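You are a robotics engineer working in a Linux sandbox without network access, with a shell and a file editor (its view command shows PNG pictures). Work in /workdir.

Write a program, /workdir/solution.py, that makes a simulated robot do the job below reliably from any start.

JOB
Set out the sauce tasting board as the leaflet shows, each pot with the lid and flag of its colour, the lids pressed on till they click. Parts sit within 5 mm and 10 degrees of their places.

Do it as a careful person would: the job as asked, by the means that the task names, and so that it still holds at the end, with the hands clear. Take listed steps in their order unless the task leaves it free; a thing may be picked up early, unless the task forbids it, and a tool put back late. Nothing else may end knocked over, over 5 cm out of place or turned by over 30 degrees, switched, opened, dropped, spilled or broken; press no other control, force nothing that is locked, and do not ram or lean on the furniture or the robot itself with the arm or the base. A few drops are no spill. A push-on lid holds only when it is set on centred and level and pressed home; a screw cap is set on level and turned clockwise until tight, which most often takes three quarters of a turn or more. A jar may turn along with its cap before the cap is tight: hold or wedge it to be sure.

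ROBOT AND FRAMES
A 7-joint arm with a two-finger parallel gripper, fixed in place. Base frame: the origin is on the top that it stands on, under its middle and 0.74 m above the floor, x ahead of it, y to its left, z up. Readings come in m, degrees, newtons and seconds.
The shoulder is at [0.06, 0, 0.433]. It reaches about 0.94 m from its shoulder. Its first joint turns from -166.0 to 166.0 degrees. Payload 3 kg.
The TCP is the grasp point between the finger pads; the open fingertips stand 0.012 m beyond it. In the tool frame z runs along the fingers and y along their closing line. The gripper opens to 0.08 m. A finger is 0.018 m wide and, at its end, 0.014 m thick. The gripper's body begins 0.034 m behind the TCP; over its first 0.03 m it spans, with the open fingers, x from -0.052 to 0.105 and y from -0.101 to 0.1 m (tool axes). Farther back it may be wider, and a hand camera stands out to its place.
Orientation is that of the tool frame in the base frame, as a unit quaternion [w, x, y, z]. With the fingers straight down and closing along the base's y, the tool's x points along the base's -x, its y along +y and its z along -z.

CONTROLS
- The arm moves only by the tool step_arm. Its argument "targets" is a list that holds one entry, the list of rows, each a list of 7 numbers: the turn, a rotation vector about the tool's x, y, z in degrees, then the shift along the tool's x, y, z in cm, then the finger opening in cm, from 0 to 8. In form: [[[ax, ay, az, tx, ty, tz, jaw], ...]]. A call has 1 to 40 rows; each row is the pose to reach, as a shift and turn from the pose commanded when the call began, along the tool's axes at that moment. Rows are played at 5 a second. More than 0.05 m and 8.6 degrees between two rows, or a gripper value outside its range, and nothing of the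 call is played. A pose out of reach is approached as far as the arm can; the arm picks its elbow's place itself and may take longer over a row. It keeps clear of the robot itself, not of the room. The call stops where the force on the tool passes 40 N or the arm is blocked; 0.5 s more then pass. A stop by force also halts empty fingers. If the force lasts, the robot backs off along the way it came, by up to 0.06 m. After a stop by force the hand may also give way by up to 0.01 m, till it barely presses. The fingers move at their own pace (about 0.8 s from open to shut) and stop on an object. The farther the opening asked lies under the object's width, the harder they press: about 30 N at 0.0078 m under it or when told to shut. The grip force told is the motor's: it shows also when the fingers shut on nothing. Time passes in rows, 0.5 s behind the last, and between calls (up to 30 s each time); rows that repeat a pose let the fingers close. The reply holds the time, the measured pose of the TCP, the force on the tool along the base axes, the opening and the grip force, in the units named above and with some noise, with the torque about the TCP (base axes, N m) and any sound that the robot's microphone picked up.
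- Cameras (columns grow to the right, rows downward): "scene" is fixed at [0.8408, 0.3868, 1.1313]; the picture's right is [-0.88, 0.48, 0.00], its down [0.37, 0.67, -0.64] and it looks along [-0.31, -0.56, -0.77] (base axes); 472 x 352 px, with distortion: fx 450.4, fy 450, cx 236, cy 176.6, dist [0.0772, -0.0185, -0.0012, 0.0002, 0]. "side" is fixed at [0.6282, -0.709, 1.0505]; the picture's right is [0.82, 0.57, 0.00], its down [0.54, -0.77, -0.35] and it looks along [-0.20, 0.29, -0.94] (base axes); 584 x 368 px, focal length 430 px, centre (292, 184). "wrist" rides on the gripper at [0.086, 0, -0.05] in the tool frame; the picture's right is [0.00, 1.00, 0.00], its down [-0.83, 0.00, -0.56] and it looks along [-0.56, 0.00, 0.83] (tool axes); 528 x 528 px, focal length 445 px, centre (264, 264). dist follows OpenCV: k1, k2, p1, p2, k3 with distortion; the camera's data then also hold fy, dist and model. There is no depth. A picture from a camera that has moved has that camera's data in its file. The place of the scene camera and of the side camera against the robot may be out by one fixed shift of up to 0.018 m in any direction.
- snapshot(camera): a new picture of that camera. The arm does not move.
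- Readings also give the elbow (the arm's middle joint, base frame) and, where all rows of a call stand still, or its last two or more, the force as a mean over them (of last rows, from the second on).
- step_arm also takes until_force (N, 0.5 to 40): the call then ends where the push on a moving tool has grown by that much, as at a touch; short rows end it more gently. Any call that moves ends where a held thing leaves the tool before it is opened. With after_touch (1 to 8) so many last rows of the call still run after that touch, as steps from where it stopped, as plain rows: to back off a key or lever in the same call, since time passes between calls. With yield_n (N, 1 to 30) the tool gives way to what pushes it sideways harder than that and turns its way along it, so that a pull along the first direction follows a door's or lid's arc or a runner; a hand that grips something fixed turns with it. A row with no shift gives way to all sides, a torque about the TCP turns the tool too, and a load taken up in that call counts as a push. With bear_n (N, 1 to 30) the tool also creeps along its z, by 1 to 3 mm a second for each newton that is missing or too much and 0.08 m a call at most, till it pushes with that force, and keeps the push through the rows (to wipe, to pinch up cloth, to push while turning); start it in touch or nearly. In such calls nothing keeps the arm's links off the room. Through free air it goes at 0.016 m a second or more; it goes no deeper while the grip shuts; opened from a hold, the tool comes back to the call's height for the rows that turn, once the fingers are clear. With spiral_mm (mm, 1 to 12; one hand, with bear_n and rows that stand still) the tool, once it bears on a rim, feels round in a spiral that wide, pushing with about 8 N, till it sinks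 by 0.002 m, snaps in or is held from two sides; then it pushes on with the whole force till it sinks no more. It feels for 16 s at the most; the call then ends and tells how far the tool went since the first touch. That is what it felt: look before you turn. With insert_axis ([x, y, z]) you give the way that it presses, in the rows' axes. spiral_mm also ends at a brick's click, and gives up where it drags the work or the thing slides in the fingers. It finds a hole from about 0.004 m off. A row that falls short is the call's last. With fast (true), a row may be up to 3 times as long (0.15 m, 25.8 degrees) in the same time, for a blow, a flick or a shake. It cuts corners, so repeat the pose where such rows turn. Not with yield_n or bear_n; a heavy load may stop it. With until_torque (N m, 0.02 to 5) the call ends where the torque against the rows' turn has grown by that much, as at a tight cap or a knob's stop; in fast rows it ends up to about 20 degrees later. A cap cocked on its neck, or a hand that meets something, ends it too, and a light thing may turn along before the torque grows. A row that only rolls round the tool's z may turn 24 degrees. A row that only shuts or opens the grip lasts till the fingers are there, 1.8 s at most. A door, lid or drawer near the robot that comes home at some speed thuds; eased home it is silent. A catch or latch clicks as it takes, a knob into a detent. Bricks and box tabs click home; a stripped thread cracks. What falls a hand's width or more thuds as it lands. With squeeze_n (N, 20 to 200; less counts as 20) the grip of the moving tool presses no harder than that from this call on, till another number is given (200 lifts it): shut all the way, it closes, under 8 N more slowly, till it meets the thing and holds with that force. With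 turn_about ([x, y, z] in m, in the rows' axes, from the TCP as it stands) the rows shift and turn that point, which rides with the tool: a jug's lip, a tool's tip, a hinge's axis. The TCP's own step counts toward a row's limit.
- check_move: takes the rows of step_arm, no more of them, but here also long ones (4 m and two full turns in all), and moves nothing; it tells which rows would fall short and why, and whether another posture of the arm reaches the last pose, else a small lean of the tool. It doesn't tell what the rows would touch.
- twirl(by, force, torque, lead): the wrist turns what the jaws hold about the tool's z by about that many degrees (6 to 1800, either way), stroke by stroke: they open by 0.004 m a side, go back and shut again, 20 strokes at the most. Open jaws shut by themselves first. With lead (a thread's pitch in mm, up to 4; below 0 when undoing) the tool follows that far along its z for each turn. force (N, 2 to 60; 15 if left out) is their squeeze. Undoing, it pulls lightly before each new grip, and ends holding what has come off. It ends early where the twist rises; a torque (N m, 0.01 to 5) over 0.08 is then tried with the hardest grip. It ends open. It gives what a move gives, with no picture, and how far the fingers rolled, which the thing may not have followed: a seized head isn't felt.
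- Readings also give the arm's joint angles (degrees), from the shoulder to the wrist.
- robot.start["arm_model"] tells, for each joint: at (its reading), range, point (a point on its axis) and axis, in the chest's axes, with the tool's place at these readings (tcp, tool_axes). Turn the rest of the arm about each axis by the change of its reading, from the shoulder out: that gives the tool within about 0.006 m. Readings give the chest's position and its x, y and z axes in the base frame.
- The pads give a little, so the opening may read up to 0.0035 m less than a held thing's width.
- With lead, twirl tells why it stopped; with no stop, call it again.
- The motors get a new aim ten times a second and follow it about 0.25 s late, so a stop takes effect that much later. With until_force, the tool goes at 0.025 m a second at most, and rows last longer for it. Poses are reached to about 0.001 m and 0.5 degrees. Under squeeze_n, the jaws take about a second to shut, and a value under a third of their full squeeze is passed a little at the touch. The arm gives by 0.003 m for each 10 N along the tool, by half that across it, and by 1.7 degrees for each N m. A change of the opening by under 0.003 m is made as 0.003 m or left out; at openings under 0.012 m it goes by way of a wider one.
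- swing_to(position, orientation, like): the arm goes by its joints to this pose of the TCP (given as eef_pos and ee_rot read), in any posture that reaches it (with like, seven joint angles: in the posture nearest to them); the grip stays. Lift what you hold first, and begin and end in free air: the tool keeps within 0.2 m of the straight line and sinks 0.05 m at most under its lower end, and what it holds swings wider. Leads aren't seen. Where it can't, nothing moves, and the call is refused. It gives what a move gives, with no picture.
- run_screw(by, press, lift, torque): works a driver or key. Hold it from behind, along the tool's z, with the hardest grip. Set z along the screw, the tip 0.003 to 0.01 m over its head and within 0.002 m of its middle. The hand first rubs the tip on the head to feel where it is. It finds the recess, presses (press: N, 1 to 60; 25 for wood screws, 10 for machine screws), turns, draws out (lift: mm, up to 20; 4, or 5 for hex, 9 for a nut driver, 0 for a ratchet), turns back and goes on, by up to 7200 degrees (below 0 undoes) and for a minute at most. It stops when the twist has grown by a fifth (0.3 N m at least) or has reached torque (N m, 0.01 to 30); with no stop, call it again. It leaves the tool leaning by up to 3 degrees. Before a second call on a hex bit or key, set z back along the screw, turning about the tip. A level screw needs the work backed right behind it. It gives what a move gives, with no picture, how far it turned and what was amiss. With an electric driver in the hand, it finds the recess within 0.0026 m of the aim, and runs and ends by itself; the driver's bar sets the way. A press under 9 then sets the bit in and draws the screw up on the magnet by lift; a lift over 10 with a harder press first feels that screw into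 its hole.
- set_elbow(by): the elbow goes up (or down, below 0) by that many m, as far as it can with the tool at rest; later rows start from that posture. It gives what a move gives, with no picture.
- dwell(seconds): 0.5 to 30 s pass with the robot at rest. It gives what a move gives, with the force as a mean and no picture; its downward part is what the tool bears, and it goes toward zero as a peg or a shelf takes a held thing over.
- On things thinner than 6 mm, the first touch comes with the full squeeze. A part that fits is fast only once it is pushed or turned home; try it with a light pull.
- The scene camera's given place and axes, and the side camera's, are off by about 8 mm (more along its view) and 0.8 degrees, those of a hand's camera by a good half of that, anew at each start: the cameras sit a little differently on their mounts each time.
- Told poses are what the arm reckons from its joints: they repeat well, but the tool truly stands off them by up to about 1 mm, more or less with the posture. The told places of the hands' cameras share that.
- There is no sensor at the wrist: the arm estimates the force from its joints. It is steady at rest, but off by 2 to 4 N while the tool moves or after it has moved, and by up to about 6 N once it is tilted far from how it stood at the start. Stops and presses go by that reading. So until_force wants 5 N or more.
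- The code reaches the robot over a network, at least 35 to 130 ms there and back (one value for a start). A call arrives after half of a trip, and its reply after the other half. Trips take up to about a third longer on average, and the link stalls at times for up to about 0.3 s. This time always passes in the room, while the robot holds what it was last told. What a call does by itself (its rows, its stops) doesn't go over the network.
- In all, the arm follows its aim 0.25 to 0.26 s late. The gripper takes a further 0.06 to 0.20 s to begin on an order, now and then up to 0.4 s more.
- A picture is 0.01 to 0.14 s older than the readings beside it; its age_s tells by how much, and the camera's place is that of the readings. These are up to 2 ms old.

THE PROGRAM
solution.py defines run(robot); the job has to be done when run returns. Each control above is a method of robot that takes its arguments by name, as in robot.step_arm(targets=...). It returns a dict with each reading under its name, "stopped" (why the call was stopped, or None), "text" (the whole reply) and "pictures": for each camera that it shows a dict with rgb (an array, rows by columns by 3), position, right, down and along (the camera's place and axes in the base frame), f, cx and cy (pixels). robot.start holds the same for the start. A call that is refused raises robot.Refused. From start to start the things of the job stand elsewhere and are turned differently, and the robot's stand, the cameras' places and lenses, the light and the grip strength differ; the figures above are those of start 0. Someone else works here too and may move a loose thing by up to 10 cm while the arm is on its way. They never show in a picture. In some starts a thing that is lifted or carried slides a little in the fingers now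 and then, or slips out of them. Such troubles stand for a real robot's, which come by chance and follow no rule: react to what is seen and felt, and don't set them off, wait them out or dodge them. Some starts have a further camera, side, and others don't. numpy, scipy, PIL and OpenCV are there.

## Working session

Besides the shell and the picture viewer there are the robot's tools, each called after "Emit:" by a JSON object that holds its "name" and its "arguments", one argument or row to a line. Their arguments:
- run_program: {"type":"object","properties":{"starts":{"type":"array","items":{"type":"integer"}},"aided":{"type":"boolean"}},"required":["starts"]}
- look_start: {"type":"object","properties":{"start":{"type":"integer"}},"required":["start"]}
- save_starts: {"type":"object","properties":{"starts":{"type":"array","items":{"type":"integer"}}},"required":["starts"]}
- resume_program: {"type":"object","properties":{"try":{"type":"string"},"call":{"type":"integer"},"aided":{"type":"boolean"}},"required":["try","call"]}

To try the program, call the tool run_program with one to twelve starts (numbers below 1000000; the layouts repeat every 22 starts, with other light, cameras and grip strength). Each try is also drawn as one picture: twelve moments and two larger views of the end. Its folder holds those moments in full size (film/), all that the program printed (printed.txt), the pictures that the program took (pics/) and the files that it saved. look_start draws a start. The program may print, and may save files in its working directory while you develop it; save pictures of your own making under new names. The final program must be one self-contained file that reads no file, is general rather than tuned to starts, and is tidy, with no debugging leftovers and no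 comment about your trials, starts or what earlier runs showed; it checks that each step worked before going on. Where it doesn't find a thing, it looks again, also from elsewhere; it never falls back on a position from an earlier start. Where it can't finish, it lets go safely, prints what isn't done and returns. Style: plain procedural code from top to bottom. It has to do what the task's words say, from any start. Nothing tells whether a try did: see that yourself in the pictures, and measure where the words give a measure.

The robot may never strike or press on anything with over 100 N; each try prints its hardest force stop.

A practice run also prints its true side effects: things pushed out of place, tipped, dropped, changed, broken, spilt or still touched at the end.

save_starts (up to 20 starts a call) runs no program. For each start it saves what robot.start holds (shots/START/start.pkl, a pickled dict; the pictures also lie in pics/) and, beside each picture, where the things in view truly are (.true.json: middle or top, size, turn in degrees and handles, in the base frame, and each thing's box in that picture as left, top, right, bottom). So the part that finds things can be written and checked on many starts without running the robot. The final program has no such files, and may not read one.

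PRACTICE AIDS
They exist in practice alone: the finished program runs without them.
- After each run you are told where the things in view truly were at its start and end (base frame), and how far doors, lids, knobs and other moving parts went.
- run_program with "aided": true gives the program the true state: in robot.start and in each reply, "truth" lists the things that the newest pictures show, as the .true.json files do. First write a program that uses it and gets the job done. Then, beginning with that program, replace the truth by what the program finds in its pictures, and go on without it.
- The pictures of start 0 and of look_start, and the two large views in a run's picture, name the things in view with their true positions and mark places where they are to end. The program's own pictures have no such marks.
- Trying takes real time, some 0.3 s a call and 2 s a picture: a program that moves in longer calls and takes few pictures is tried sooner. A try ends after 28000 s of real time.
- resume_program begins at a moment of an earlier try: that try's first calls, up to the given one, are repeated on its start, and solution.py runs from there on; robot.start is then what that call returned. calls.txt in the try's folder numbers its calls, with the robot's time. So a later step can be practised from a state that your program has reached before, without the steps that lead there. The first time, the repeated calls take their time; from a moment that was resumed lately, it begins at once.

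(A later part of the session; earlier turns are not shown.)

Emit:
{"name": "run_program", "arguments": {
  "starts": [534,535,536,537,538,539,540,541,542,543,544,545]
}}

```text
start 534: the program ran to its end; ended at 643 s after 344 calls; force stops 0; side effects: none; picture: runs/035_start534/film.png
truly, at the start (base frame, m): maple sauce pot middle [0.508, -0.691, 0.026], turned -39.0 degrees; yellow flag middle [0.44, -0.326, 0.05], turned 90.0 degrees; ginger sauce pot middle [0.152, -0.672, 0.026], turned -3.0 degrees; orange flag middle [0.44, -0.462, 0.05], turned 90.0 degrees; chilli sauce pot middle [0.504, -0.509, 0.027], turned 64.0 degrees; red flag middle [0.44, -0.258, 0.05], turned 90.0 degrees; herb sauce pot middle [0.405, -0.586, 0.031], turned -100.0 degrees; green flag middle [0.44, -0.394, 0.05], turned 90.0 degrees; celery cup middle [0.197, -0.582, 0.055], turned -175.0 degrees; carrot cup middle [0.284, -0.735, 0.055], turned -69.0 degrees; board handle middle [0.238, -0.12, 0.046], turned 90.0 degrees; board handle middle [0.238, -0.04, 0.046], turned 90.0 degrees; yellow pot lid middle [0.349, -0.131, 0.016], turned 176.0 degrees; orange pot lid middle [0.504, -0.357, 0.013], turned -54.0 degrees; red pot lid middle [0.359, -0.046, 0.016], turned 178.0 degrees; green pot lid middle [0.477, -0.029, 0.016], turned -128.0 degrees
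truly, at the end (base frame, m): maple sauce pot middle [0.317, -0.468, 0.043], turned 86.0 degrees; yellow flag middle [0.269, -0.468, 0.062], turned -90.0 degrees; ginger sauce pot middle [0.316, -0.396, 0.043], turned -35.0 degrees; orange flag middle [0.268, -0.396, 0.062], turned 90.0 degrees; chilli sauce pot middle [0.317, -0.325, 0.043], turned 19.0 degrees; red flag middle [0.267, -0.324, 0.062], turned 90.0 degrees; herb sauce pot middle [0.316, -0.252, 0.043], turned -149.0 degrees; green flag middle [0.267, -0.252, 0.062], turned 90.0 degrees; celery cup middle [0.226, -0.432, 0.067], turned -141.0 degrees; carrot cup middle [0.227, -0.288, 0.067], turned -95.0 degrees; board handle middle [0.275, -0.204, 0.058], turned 90.0 degrees; board handle middle [0.275, -0.516, 0.058], turned -90.0 degrees; yellow pot lid middle [0.317, -0.468, 0.062], turned 121.0 degrees; orange pot lid middle [0.316, -0.396, 0.062], turned 97.0 degrees; red pot lid middle [0.317, -0.325, 0.062], turned 103.0 degrees; green pot lid middle [0.316, -0.252, 0.062], turned 168.0 degrees
The board is set out.

start 535: the program ran to its end; ended at 719 s after 372 calls; force stops 0; side effects: none; picture: runs/035_start535/film.png
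truly, at the start (base frame, m): maple sauce pot middle [0.388, -0.718, 0.031], turned -170.0 degrees; yellow flag middle [0.44, -0.326, 0.05], turned 90.0 degrees; ginger sauce pot middle [0.506, -0.446, 0.026], turned -156.0 degrees; orange flag middle [0.44, -0.462, 0.05], turned 90.0 degrees; chilli sauce pot middle [0.245, -0.609, 0.031], turned -121.0 degrees; red flag middle [0.44, -0.258, 0.05], turned 90.0 degrees; herb sauce pot middle [0.452, -0.541, 0.031], turned -8.0 degrees; green flag middle [0.44, -0.394, 0.05], turned 90.0 degrees; celery cup middle [0.263, -0.797, 0.021], turned -179.0 degrees; carrot cup middle [0.24, -0.685, 0.055], turned 90.0 degrees; board handle middle [0.238, -0.12, 0.046], turned 90.0 degrees; board handle middle [0.238, -0.04, 0.046], turned 90.0 degrees; yellow pot lid middle [0.341, -0.109, 0.016], turned -5.0 degrees; orange pot lid middle [0.472, -0.14, 0.016], turned -160.0 degrees; red pot lid middle [0.388, 0.023, 0.015], turned 9.0 degrees; green pot lid middle [0.474, -0.008, 0.016], turned -61.0 degrees
truly, at the end (base frame, m): maple sauce pot middle [0.317, -0.468, 0.043], turned -177.0 degrees; yellow flag middle [0.271, -0.468, 0.062], turned -90.0 degrees; ginger sauce pot middle [0.318, -0.396, 0.043], turned 4.0 degrees; orange flag middle [0.27, -0.396, 0.062], turned 90.0 degrees; chilli sauce pot middle [0.317, -0.324, 0.043], turned -25.0 degrees; red flag middle [0.267, -0.325, 0.062], turned 90.0 degrees; herb sauce pot middle [0.317, -0.252, 0.043], turned -2.0 degrees; green flag middle [0.27, -0.252, 0.062], turned 90.0 degrees; celery cup middle [0.226, -0.432, 0.067], turned 60.0 degrees; carrot cup middle [0.226, -0.288, 0.067], turned -129.0 degrees; board handle middle [0.275, -0.204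, 0.058], turned 90.0 degrees; board handle middle [0.274, -0.516, 0.058], turned -90.0 degrees; yellow pot lid middle [0.317, -0.468, 0.062], turned 15.0 degrees; orange pot lid middle [0.318, -0.396, 0.062], turned 144.0 degrees; red pot lid middle [0.317, -0.324, 0.062], turned 79.0 degrees; green pot lid middle [0.317, -0.252, 0.062], turned -122.0 degrees
The board is set out.

start 536: the program ran to its end; ended at 816 s after 401 calls; force stops 0; side effects: none; picture: runs/035_start536/film.png
truly, at the start (base frame, m): maple sauce pot middle [0.74, 0.522, 0.031], turned -80.0 degrees; yellow flag middle [0.376, 0.49, 0.05], turned 180.0 degrees; ginger sauce pot middle [0.72, 0.231, 0.031], turned 86.0 degrees; orange flag middle [0.512, 0.49, 0.05], turned 180.0 degrees; chilli sauce pot middle [0.619, 0.501, 0.031], turned -92.0 degrees; red flag middle [0.308, 0.49, 0.05], turned 180.0 degrees; herb sauce pot middle [0.666, 0.435, 0.031], turned 1.0 degrees; green flag middle [0.444, 0.49, 0.05], turned 180.0 degrees; celery cup middle [0.752, 0.43, 0.055], turned -12.0 degrees; carrot cup middle [0.838, 0.337, 0.022], turned 104.0 degrees; board handle middle [0.17, 0.288, 0.046], turned 180.0 degrees; board handle middle [0.09, 0.288, 0.046], turned 180.0 degrees; yellow pot lid middle [0.173, 0.405, 0.016], turned 180.0 degrees; orange pot lid middle [0.198, 0.542, 0.015], turned 136.0 degrees; red pot lid middle [0.074, 0.399, 0.016], turned -46.0 degrees; green pot lid middle [0.054, 0.501, 0.016], turned -150.0 degrees
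truly, at the end (base frame, m): maple sauce pot middle [0.518, 0.367, 0.043], turned 27.0 degrees; yellow flag middle [0.518, 0.318, 0.062], turned 0.0 degrees; ginger sauce pot middle [0.446, 0.367, 0.043], turned 109.0 degrees; orange flag middle [0.447, 0.32, 0.062], turned 0.0 degrees; chilli sauce pot middle [0.373, 0.367, 0.043], turned -7.0 degrees; red flag middle [0.374, 0.317, 0.062], turned 180.0 degrees; herb sauce pot middle [0.302, 0.367, 0.043], turned -5.0 degrees; green flag middle [0.302, 0.319, 0.062], turned 0.0 degrees; celery cup middle [0.482, 0.277, 0.067], turned 0.0 degrees; carrot cup middle [0.338, 0.276, 0.067], turned -28.0 degrees; board handle middle [0.254, 0.326, 0.058], turned -180.0 degrees; board handle middle [0.566, 0.325, 0.058], turned 0.0 degrees; yellow pot lid middle [0.518, 0.367, 0.062], turned -60.0 degrees; orange pot lid middle [0.446, 0.367, 0.062], turned 102.0 degrees; red pot lid middle [0.373, 0.367, 0.062], turned 93.0 degrees; green pot lid middle [0.302, 0.367, 0.062], turned -159.0 degrees
The board is set out.

start 537: the program ran to its end; ended at 726 s after 365 calls; force stops 0; side effects: none; picture: runs/035_start537/film.png
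truly, at the start (base frame, m): maple sauce pot middle [0.461, -0.707, 0.031], turned 115.0 degrees; yellow flag middle [0.44, -0.326, 0.05], turned 90.0 degrees; ginger sauce pot middle [0.364, -0.728, 0.031], turned 133.0 degrees; orange flag middle [0.44, -0.462, 0.05], turned 90.0 degrees; chilli sauce pot middle [0.469, -0.558, 0.031], turned -133.0 degrees; red flag middle [0.44, -0.258, 0.05], turned 90.0 degrees; herb sauce pot middle [0.503, -0.425, 0.027], turned -147.0 degrees; green flag middle [0.44, -0.394, 0.05], turned 90.0 degrees; celery cup middle [0.124, -0.707, 0.021], turned -106.0 degrees; carrot cup middle [0.268, -0.684, 0.055], turned -98.0 degrees; board handle middle [0.238, -0.12, 0.046], turned 90.0 degrees; board handle middle [0.238, -0.04, 0.046], turned 90.0 degrees; yellow pot lid middle [0.368, -0.108, 0.016], turned 147.0 degrees; orange pot lid middle [0.499, -0.144, 0.014], turned -89.0 degrees; red pot lid middle [0.3, 0.024, 0.015], turned -139.0 degrees; green pot lid middle [0.469, 0.032, 0.012], turned 29.0 degrees
truly, at the end (base frame, m): maple sauce pot middle [0.317, -0.468, 0.043], turned 112.0 degrees; yellow flag middle [0.268, -0.468, 0.062], turned -90.0 degrees; ginger sauce pot middle [0.317, -0.396, 0.043], turned 156.0 degrees; orange flag middle [0.271, -0.396, 0.062], turned 90.0 degrees; chilli sauce pot middle [0.318, -0.324, 0.043], turned -110.0 degrees; red flag middle [0.271, -0.324, 0.062], turned 90.0 degrees; herb sauce pot middle [0.317, -0.251, 0.043], turned 14.0 degrees; green flag middle [0.269, -0.252, 0.062], turned 90.0 degrees; celery cup middle [0.227, -0.431, 0.067], turned -174.0 degrees; carrot cup middle [0.228, -0.288, 0.067], turned -86.0 degrees; board handle middle [0.275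, -0.204, 0.058], turned 90.0 degrees; board handle middle [0.274, -0.516, 0.058], turned -90.0 degrees; yellow pot lid middle [0.317, -0.468, 0.062], turned -94.0 degrees; orange pot lid middle [0.317, -0.396, 0.062], turned -138.0 degrees; red pot lid middle [0.318, -0.324, 0.062], turned 71.0 degrees; green pot lid middle [0.317, -0.251, 0.062], turned 71.0 degrees
The board is set out.

start 538: the program ran to its end; ended at 730 s after 368 calls; force stops 0; side effects: none; picture: runs/035_start538/film.png
truly, at the start (base frame, m): maple sauce pot middle [0.456, -0.666, 0.031], turned -29.0 degrees; yellow flag middle [0.44, -0.326, 0.05], turned 90.0 degrees; ginger sauce pot middle [0.176, -0.759, 0.026], turned -81.0 degrees; orange flag middle [0.44, -0.462, 0.05], turned 90.0 degrees; chilli sauce pot middle [0.424, -0.531, 0.031], turned 140.0 degrees; red flag middle [0.44, -0.258, 0.05], turned 90.0 degrees; herb sauce pot middle [0.305, -0.785, 0.023], turned -7.0 degrees; green flag middle [0.44, -0.394, 0.05], turned 90.0 degrees; celery cup middle [0.175, -0.623, 0.055], turned 176.0 degrees; carrot cup middle [0.173, -0.685, 0.055], turned 92.0 degrees; board handle middle [0.238, -0.12, 0.046], turned 90.0 degrees; board handle middle [0.238, -0.04, 0.046], turned 90.0 degrees; yellow pot lid middle [0.438, -0.075, 0.016], turned -69.0 degrees; orange pot lid middle [0.485, -0.192, 0.016], turned 102.0 degrees; red pot lid middle [0.319, 0.029, 0.013], turned -153.0 degrees; green pot lid middle [0.495, 0.022, 0.011], turned -108.0 degrees
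truly, at the end (base frame, m): maple sauce pot middle [0.317, -0.469, 0.043], turned -31.0 degrees; yellow flag middle [0.267, -0.468, 0.062], turned -90.0 degrees; ginger sauce pot middle [0.317, -0.396, 0.043], turned 90.0 degrees; orange flag middle [0.269, -0.396, 0.062], turned -90.0 degrees; chilli sauce pot middle [0.317, -0.324, 0.043], turned 170.0 degrees; red flag middle [0.271, -0.324, 0.062], turned 90.0 degrees; herb sauce pot middle [0.318, -0.253, 0.043], turned -149.0 degrees; green flag middle [0.267, -0.252, 0.062], turned 90.0 degrees; celery cup middle [0.227, -0.432, 0.067], turned -154.0 degrees; carrot cup middle [0.227, -0.288, 0.067], turned 102.0 degrees; board handle middle [0.275, -0.204, 0.058], turned 90.0 degrees; board handle middle [0.274, -0.516, 0.058], turned -90.0 degrees; yellow pot lid middle [0.317, -0.469, 0.062], turned -151.0 degrees; orange pot lid middle [0.317, -0.396, 0.062], turned 44.0 degrees; red pot lid middle [0.317, -0.324, 0.062], turned 78.0 degrees; green pot lid middle [0.318, -0.253, 0.062], turned -35.0 degrees
The board is set out.

start 539: the program ran to its end; ended at 1503 s after 669 calls; force stops 0; side effects: none; picture: runs/035_start539/film.png
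truly, at the start (base frame, m): maple sauce pot middle [0.726, -0.151, 0.031], turned 19.0 degrees; yellow flag middle [0.542, 0.081, 0.05], turned 135.0 degrees; ginger sauce pot middle [0.602, -0.428, 0.023], turned 131.0 degrees; orange flag middle [0.638, -0.016, 0.05], turned 135.0 degrees; chilli sauce pot middle [0.633, 0.083, 0.026], turned 139.0 degrees; red flag middle [0.494, 0.129, 0.05], turned 135.0 degrees; herb sauce pot middle [0.704, 0.012, 0.026], turned -41.0 degrees; green flag middle [0.59, 0.033, 0.05], turned 135.0 degrees; celery cup middle [0.622, -0.238, 0.055], turned 24.0 degrees; carrot cup middle [0.722, -0.265, 0.055], turned -43.0 degrees; board handle middle [0.253, 0.083, 0.046], turned 135.0 degrees; board handle middle [0.197, 0.14, 0.046], turned 135.0 degrees; yellow pot lid middle [0.338, 0.164, 0.016], turned 135.0 degrees; orange pot lid middle [0.455, 0.202, 0.016], turned -76.0 degrees; red pot lid middle [0.257, 0.26, 0.016], turned -121.0 degrees; green pot lid middle [0.339, 0.344, 0.013], turned 65.0 degrees
truly, at the end (base frame, m): maple sauce pot middle [0.556, -0.108, 0.043], turned 131.0 degrees; yellow flag middle [0.521, -0.142, 0.062], turned -45.0 degrees; ginger sauce pot middle [0.504, -0.057, 0.043], turned -112.0 degrees; orange flag middle [0.472, -0.09, 0.062], turned 135.0 degrees; chilli sauce pot middle [0.454, -0.005, 0.043], turned -53.0 degrees; red flag middle [0.42, -0.04, 0.062], turned 135.0 degrees; herb sauce pot middle [0.403, 0.045, 0.043], turned 82.0 degrees; green flag middle [0.37, 0.012, 0.062], turned 135.0 degrees; celery cup middle [0.466, -0.147, 0.067], turned 59.0 degrees; carrot cup middle [0.365, -0.044, 0.067], turned -101.0 degrees; board handle middle [0.559, -0.172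, 0.058], turned 135.0 degrees; board handle middle [0.338, 0.049, 0.058], turned 135.0 degrees; yellow pot lid middle [0.556, -0.108, 0.062], turned -118.0 degrees; orange pot lid middle [0.504, -0.057, 0.062], turned -145.0 degrees; red pot lid middle [0.454, -0.005, 0.062], turned 91.0 degrees; green pot lid middle [0.403, 0.045, 0.062], turned 176.0 degrees
The black handle slipped out of the fingers.
The board is set out.

start 540: the program ran to its end; ended at 753 s after 372 calls; force stops 0; side effects: none; picture: runs/035_start540/film.png
truly, at the start (base frame, m): maple sauce pot middle [0.413, -0.719, 0.031], turned -25.0 degrees; yellow flag middle [0.44, -0.326, 0.05], turned 90.0 degrees; ginger sauce pot middle [0.527, -0.482, 0.022], turned 100.0 degrees; orange flag middle [0.44, -0.462, 0.05], turned 90.0 degrees; chilli sauce pot middle [0.457, -0.562, 0.031], turned -85.0 degrees; red flag middle [0.44, -0.258, 0.05], turned 90.0 degrees; herb sauce pot middle [0.506, -0.733, 0.026], turned -47.0 degrees; green flag middle [0.44, -0.394, 0.05], turned 90.0 degrees; celery cup middle [0.314, -0.655, 0.055], turned -77.0 degrees; carrot cup middle [0.234, -0.579, 0.055], turned 54.0 degrees; board handle middle [0.238, -0.12, 0.046], turned 90.0 degrees; board handle middle [0.238, -0.04, 0.046], turned 90.0 degrees; yellow pot lid middle [0.355, -0.123, 0.016], turned 90.0 degrees; orange pot lid middle [0.451, -0.079, 0.016], turned 2.0 degrees; red pot lid middle [0.237, 0.023, 0.017], turned -176.0 degrees; green pot lid middle [0.467, 0.021, 0.014], turned -114.0 degrees
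truly, at the end (base frame, m): maple sauce pot middle [0.317, -0.469, 0.043], turned -14.0 degrees; yellow flag middle [0.271, -0.468, 0.062], turned -90.0 degrees; ginger sauce pot middle [0.316, -0.396, 0.043], turned -148.0 degrees; orange flag middle [0.267, -0.396, 0.062], turned 90.0 degrees; chilli sauce pot middle [0.316, -0.324, 0.043], turned -64.0 degrees; red flag middle [0.27, -0.325, 0.062], turned 90.0 degrees; herb sauce pot middle [0.317, -0.251, 0.043], turned -158.0 degrees; green flag middle [0.267, -0.253, 0.062], turned 90.0 degrees; celery cup middle [0.227, -0.431, 0.067], turned -87.0 degrees; carrot cup middle [0.227, -0.289, 0.067], turned 104.0 degrees; board handle middle [0.276, -0.204, 0.058], turned 90.0 degrees; board handle middle [0.275, -0.516, 0.058], turned 90.0 degrees; yellow pot lid middle [0.317, -0.469, 0.062], turned 24.0 degrees; orange pot lid middle [0.316, -0.396, 0.062], turned -59.0 degrees; red pot lid middle [0.316, -0.324, 0.062], turned 92.0 degrees; green pot lid middle [0.317, -0.251, 0.062], turned -63.0 degrees
The board is set out.

start 541: the program ran to its end; ended at 788 s after 368 calls; force stops 0; side effects: none; picture: runs/035_start541/film.png
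truly, at the start (base frame, m): maple sauce pot middle [0.522, -0.634, 0.022], turned -91.0 degrees; yellow flag middle [0.44, -0.326, 0.05], turned 90.0 degrees; ginger sauce pot middle [0.356, -0.739, 0.031], turned 31.0 degrees; orange flag middle [0.44, -0.462, 0.05], turned 90.0 degrees; chilli sauce pot middle [0.506, -0.517, 0.026], turned -124.0 degrees; red flag middle [0.44, -0.258, 0.05], turned 90.0 degrees; herb sauce pot middle [0.404, -0.598, 0.031], turned -28.0 degrees; green flag middle [0.44, -0.394, 0.05], turned 90.0 degrees; celery cup middle [0.304, -0.614, 0.055], turned -79.0 degrees; carrot cup middle [0.202, -0.717, 0.055], turned 52.0 degrees; board handle middle [0.238, -0.12, 0.046], turned 90.0 degrees; board handle middle [0.238, -0.04, 0.046], turned 90.0 degrees; yellow pot lid middle [0.332, -0.136, 0.016], turned 1.0 degrees; orange pot lid middle [0.497, -0.345, 0.014], turned 129.0 degrees; red pot lid middle [0.352, 0.007, 0.016], turned 35.0 degrees; green pot lid middle [0.475, -0.184, 0.016], turned 20.0 degrees
truly, at the end (base frame, m): maple sauce pot middle [0.315, -0.469, 0.043], turned 44.0 degrees; yellow flag middle [0.266, -0.469, 0.062], turned -90.0 degrees; ginger sauce pot middle [0.315, -0.396, 0.043], turned 20.0 degrees; orange flag middle [0.269, -0.397, 0.062], turned 90.0 degrees; chilli sauce pot middle [0.316, -0.324, 0.043], turned -155.0 degrees; red flag middle [0.269, -0.325, 0.062], turned 90.0 degrees; herb sauce pot middle [0.316, -0.253, 0.043], turned -25.0 degrees; green flag middle [0.269, -0.253, 0.062], turned 90.0 degrees; celery cup middle [0.224, -0.432, 0.067], turned -57.0 degrees; carrot cup middle [0.225, -0.288, 0.067], turned -12.0 degrees; board handle middle [0.272, -0.517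, 0.058], turned 89.0 degrees; board handle middle [0.275, -0.205, 0.058], turned 90.0 degrees; yellow pot lid middle [0.315, -0.469, 0.062], turned -95.0 degrees; orange pot lid middle [0.315, -0.396, 0.062], turned -74.0 degrees; red pot lid middle [0.316, -0.324, 0.062], turned -50.0 degrees; green pot lid middle [0.316, -0.253, 0.062], turned -22.0 degrees
The board is set out.

start 542: the program ran to its end; ended at 664 s after 358 calls; force stops 0; side effects: none; picture: runs/035_start542/film.png
truly, at the start (base frame, m): maple sauce pot middle [0.505, -0.728, 0.031], turned -15.0 degrees; yellow flag middle [0.49, -0.326, 0.05], turned 90.0 degrees; ginger sauce pot middle [0.308, -0.599, 0.031], turned 72.0 degrees; orange flag middle [0.49, -0.462, 0.05], turned 90.0 degrees; chilli sauce pot middle [0.513, -0.559, 0.031], turned 117.0 degrees; red flag middle [0.49, -0.258, 0.05], turned 90.0 degrees; herb sauce pot middle [0.236, -0.588, 0.031], turned 177.0 degrees; green flag middle [0.49, -0.394, 0.05], turned 90.0 degrees; celery cup middle [0.332, -0.799, 0.021], turned 23.0 degrees; carrot cup middle [0.233, -0.687, 0.055], turned -85.0 degrees; board handle middle [0.288, -0.12, 0.046], turned 90.0 degrees; board handle middle [0.288, -0.04, 0.046], turned 90.0 degrees; yellow pot lid middle [0.405, -0.123, 0.016], turned 90.0 degrees; orange pot lid middle [0.495, -0.123, 0.016], turned 90.0 degrees; red pot lid middle [0.407, 0.016, 0.016], turned -144.0 degrees; green pot lid middle [0.532, 0.014, 0.012], turned 36.0 degrees
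truly, at the end (base frame, m): maple sauce pot middle [0.367, -0.468, 0.043], turned 134.0 degrees; yellow flag middle [0.319, -0.468, 0.062], turned -90.0 degrees; ginger sauce pot middle [0.367, -0.397, 0.043], turned 67.0 degrees; orange flag middle [0.321, -0.396, 0.062], turned 90.0 degrees; chilli sauce pot middle [0.367, -0.323, 0.043], turned 101.0 degrees; red flag middle [0.318, -0.324, 0.062], turned -90.0 degrees; herb sauce pot middle [0.367, -0.252, 0.043], turned -119.0 degrees; green flag middle [0.321, -0.255, 0.062], turned 90.0 degrees; celery cup middle [0.277, -0.432, 0.067], turned 15.0 degrees; carrot cup middle [0.276, -0.288, 0.067], turned -142.0 degrees; board handle middle [0.325, -0.204, 0.058], turned 90.0 degrees; board handle middle [0.324, -0.516, 0.058], turned -89.0 degrees; yellow pot lid middle [0.367, -0.468, 0.062], turned -153.0 degrees; orange pot lid middle [0.367, -0.397, 0.062], turned 9.0 degrees; red pot lid middle [0.367, -0.323, 0.062], turned 160.0 degrees; green pot lid middle [0.367, -0.252, 0.062], turned 77.0 degrees
The board is set out.

start 543: the program ran to its end; ended at 691 s after 352 calls; force stops 0; side effects: none; picture: runs/035_start543/film.png
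truly, at the start (base frame, m): maple sauce pot middle [0.453, -0.725, 0.031], turned 48.0 degrees; yellow flag middle [0.44, -0.326, 0.05], turned 90.0 degrees; ginger sauce pot middle [0.33, -0.69, 0.031], turned 124.0 degrees; orange flag middle [0.44, -0.462, 0.05], turned 90.0 degrees; chilli sauce pot middle [0.468, -0.526, 0.031], turned 94.0 degrees; red flag middle [0.44, -0.258, 0.05], turned 90.0 degrees; herb sauce pot middle [0.387, -0.6, 0.031], turned -138.0 degrees; green flag middle [0.44, -0.394, 0.05], turned 90.0 degrees; celery cup middle [0.254, -0.616, 0.055], turned -92.0 degrees; carrot cup middle [0.23, -0.723, 0.055], turned -173.0 degrees; board handle middle [0.238, -0.12, 0.046], turned 90.0 degrees; board handle middle [0.238, -0.04, 0.046], turned 90.0 degrees; yellow pot lid middle [0.355, -0.123, 0.016], turned 90.0 degrees; orange pot lid middle [0.445, -0.123, 0.016], turned 90.0 degrees; red pot lid middle [0.368, -0.009, 0.016], turned 120.0 degrees; green pot lid middle [0.488, -0.036, 0.016], turned -20.0 degrees
truly, at the end (base frame, m): maple sauce pot middle [0.317, -0.468, 0.043], turned -78.0 degrees; yellow flag middle [0.268, -0.469, 0.062], turned -90.0 degrees; ginger sauce pot middle [0.316, -0.396, 0.043], turned -99.0 degrees; orange flag middle [0.269, -0.397, 0.062], turned 90.0 degrees; chilli sauce pot middle [0.316, -0.323, 0.043], turned -168.0 degrees; red flag middle [0.269, -0.324, 0.062], turned 90.0 degrees; herb sauce pot middle [0.317, -0.251, 0.043], turned -172.0 degrees; green flag middle [0.267, -0.253, 0.062], turned 90.0 degrees; celery cup middle [0.227, -0.432, 0.067], turned -34.0 degrees; carrot cup middle [0.227, -0.289, 0.067], turned -162.0 degrees; board handle middle [0.274, -0.516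, 0.058], turned 90.0 degrees; board handle middle [0.276, -0.206, 0.058], turned 90.0 degrees; yellow pot lid middle [0.317, -0.468, 0.062], turned -158.0 degrees; orange pot lid middle [0.316, -0.396, 0.062], turned 32.0 degrees; red pot lid middle [0.316, -0.323, 0.062], turned 77.0 degrees; green pot lid middle [0.317, -0.251, 0.062], turned -92.0 degrees
The board is set out.

start 544: the program ran to its end; ended at 782 s after 375 calls; force stops 0; side effects: none; picture: runs/035_start544/film.png
truly, at the start (base frame, m): maple sauce pot middle [0.485, -0.72, 0.031], turned -77.0 degrees; yellow flag middle [0.44, -0.326, 0.05], turned 90.0 degrees; ginger sauce pot middle [0.345, -0.685, 0.031], turned 90.0 degrees; orange flag middle [0.44, -0.462, 0.05], turned 90.0 degrees; chilli sauce pot middle [0.524, -0.567, 0.022], turned -84.0 degrees; red flag middle [0.44, -0.258, 0.05], turned 90.0 degrees; herb sauce pot middle [0.236, -0.613, 0.031], turned 92.0 degrees; green flag middle [0.44, -0.394, 0.05], turned 90.0 degrees; celery cup middle [0.102, -0.698, 0.022], turned -95.0 degrees; carrot cup middle [0.375, -0.597, 0.055], turned -28.0 degrees; board handle middle [0.238, -0.12, 0.046], turned 90.0 degrees; board handle middle [0.238, -0.04, 0.046], turned 90.0 degrees; yellow pot lid middle [0.355, -0.123, 0.016], turned 90.0 degrees; orange pot lid middle [0.48, -0.113, 0.016], turned -1.0 degrees; red pot lid middle [0.367, 0.009, 0.016], turned 5.0 degrees; green pot lid middle [0.495, -0.027, 0.014], turned 71.0 degrees
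truly, at the end (base frame, m): maple sauce pot middle [0.317, -0.469, 0.043], turned 55.0 degrees; yellow flag middle [0.267, -0.468, 0.062], turned -90.0 degrees; ginger sauce pot middle [0.317, -0.396, 0.043], turned 144.0 degrees; orange flag middle [0.267, -0.396, 0.062], turned 90.0 degrees; chilli sauce pot middle [0.317, -0.324, 0.043], turned -163.0 degrees; red flag middle [0.269, -0.325, 0.062], turned 90.0 degrees; herb sauce pot middle [0.317, -0.252, 0.043], turned 94.0 degrees; green flag middle [0.27, -0.253, 0.062], turned 90.0 degrees; celery cup middle [0.227, -0.433, 0.067], turned -112.0 degrees; carrot cup middle [0.228, -0.288, 0.067], turned -101.0 degrees; board handle middle [0.275, -0.205, 0.058], turned 90.0 degrees; board handle middle [0.275, -0.517, 0.058], turned -90.0 degrees; yellow pot lid middle [0.317, -0.469, 0.062], turned 21.0 degrees; orange pot lid middle [0.317, -0.396, 0.062], turned -58.0 degrees; red pot lid middle [0.317, -0.324, 0.062], turned -44.0 degrees; green pot lid middle [0.317, -0.252, 0.062], turned -169.0 degrees
The board is set out.

start 545: the program ran to its end; ended at 662 s after 348 calls; force stops 0; side effects: none; picture: runs/035_start545/film.png
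truly, at the start (base frame, m): maple sauce pot middle [0.393, -0.685, 0.031], turned -87.0 degrees; yellow flag middle [0.49, -0.326, 0.05], turned 90.0 degrees; ginger sauce pot middle [0.451, -0.529, 0.031], turned 98.0 degrees; orange flag middle [0.49, -0.462, 0.05], turned 90.0 degrees; chilli sauce pot middle [0.558, -0.367, 0.026], turned -16.0 degrees; red flag middle [0.49, -0.258, 0.05], turned 90.0 degrees; herb sauce pot middle [0.279, -0.693, 0.031], turned -99.0 degrees; green flag middle [0.49, -0.394, 0.05], turned 90.0 degrees; celery cup middle [0.29, -0.597, 0.055], turned 90.0 degrees; carrot cup middle [0.525, -0.585, 0.055], turned 120.0 degrees; board handle middle [0.288, -0.12, 0.046], turned 90.0 degrees; board handle middle [0.288, -0.04, 0.046], turned 90.0 degrees; yellow pot lid middle [0.386, -0.112, 0.016], turned 177.0 degrees; orange pot lid middle [0.534, -0.177, 0.016], turned -56.0 degrees; red pot lid middle [0.411, 0.031, 0.013], turned 116.0 degrees; green pot lid middle [0.518, 0.012, 0.014], turned -156.0 degrees
truly, at the end (base frame, m): maple sauce pot middle [0.367, -0.468, 0.043], turned -88.0 degrees; yellow flag middle [0.32, -0.468, 0.062], turned -90.0 degrees; ginger sauce pot middle [0.366, -0.396, 0.043], turned 53.0 degrees; orange flag middle [0.319, -0.396, 0.062], turned 90.0 degrees; chilli sauce pot middle [0.367, -0.324, 0.043], turned 136.0 degrees; red flag middle [0.319, -0.325, 0.062], turned -90.0 degrees; herb sauce pot middle [0.367, -0.251, 0.043], turned -55.0 degrees; green flag middle [0.319, -0.252, 0.062], turned 90.0 degrees; celery cup middle [0.276, -0.432, 0.067], turned 134.0 degrees; carrot cup middle [0.277, -0.288, 0.067], turned 113.0 degrees; board handle middle [0.326, -0.516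, 0.058], turned -90.0 degrees; board handle middle [0.326, -0.204, 0.058], turned 90.0 degrees; yellow pot lid middle [0.367, -0.468, 0.062], turned -15.0 degrees; orange pot lid middle [0.366, -0.396, 0.062], turned -118.0 degrees; red pot lid middle [0.367, -0.324, 0.062], turned -112.0 degrees; green pot lid middle [0.367, -0.251, 0.062], turned -120.0 degrees
The board is set out.
```

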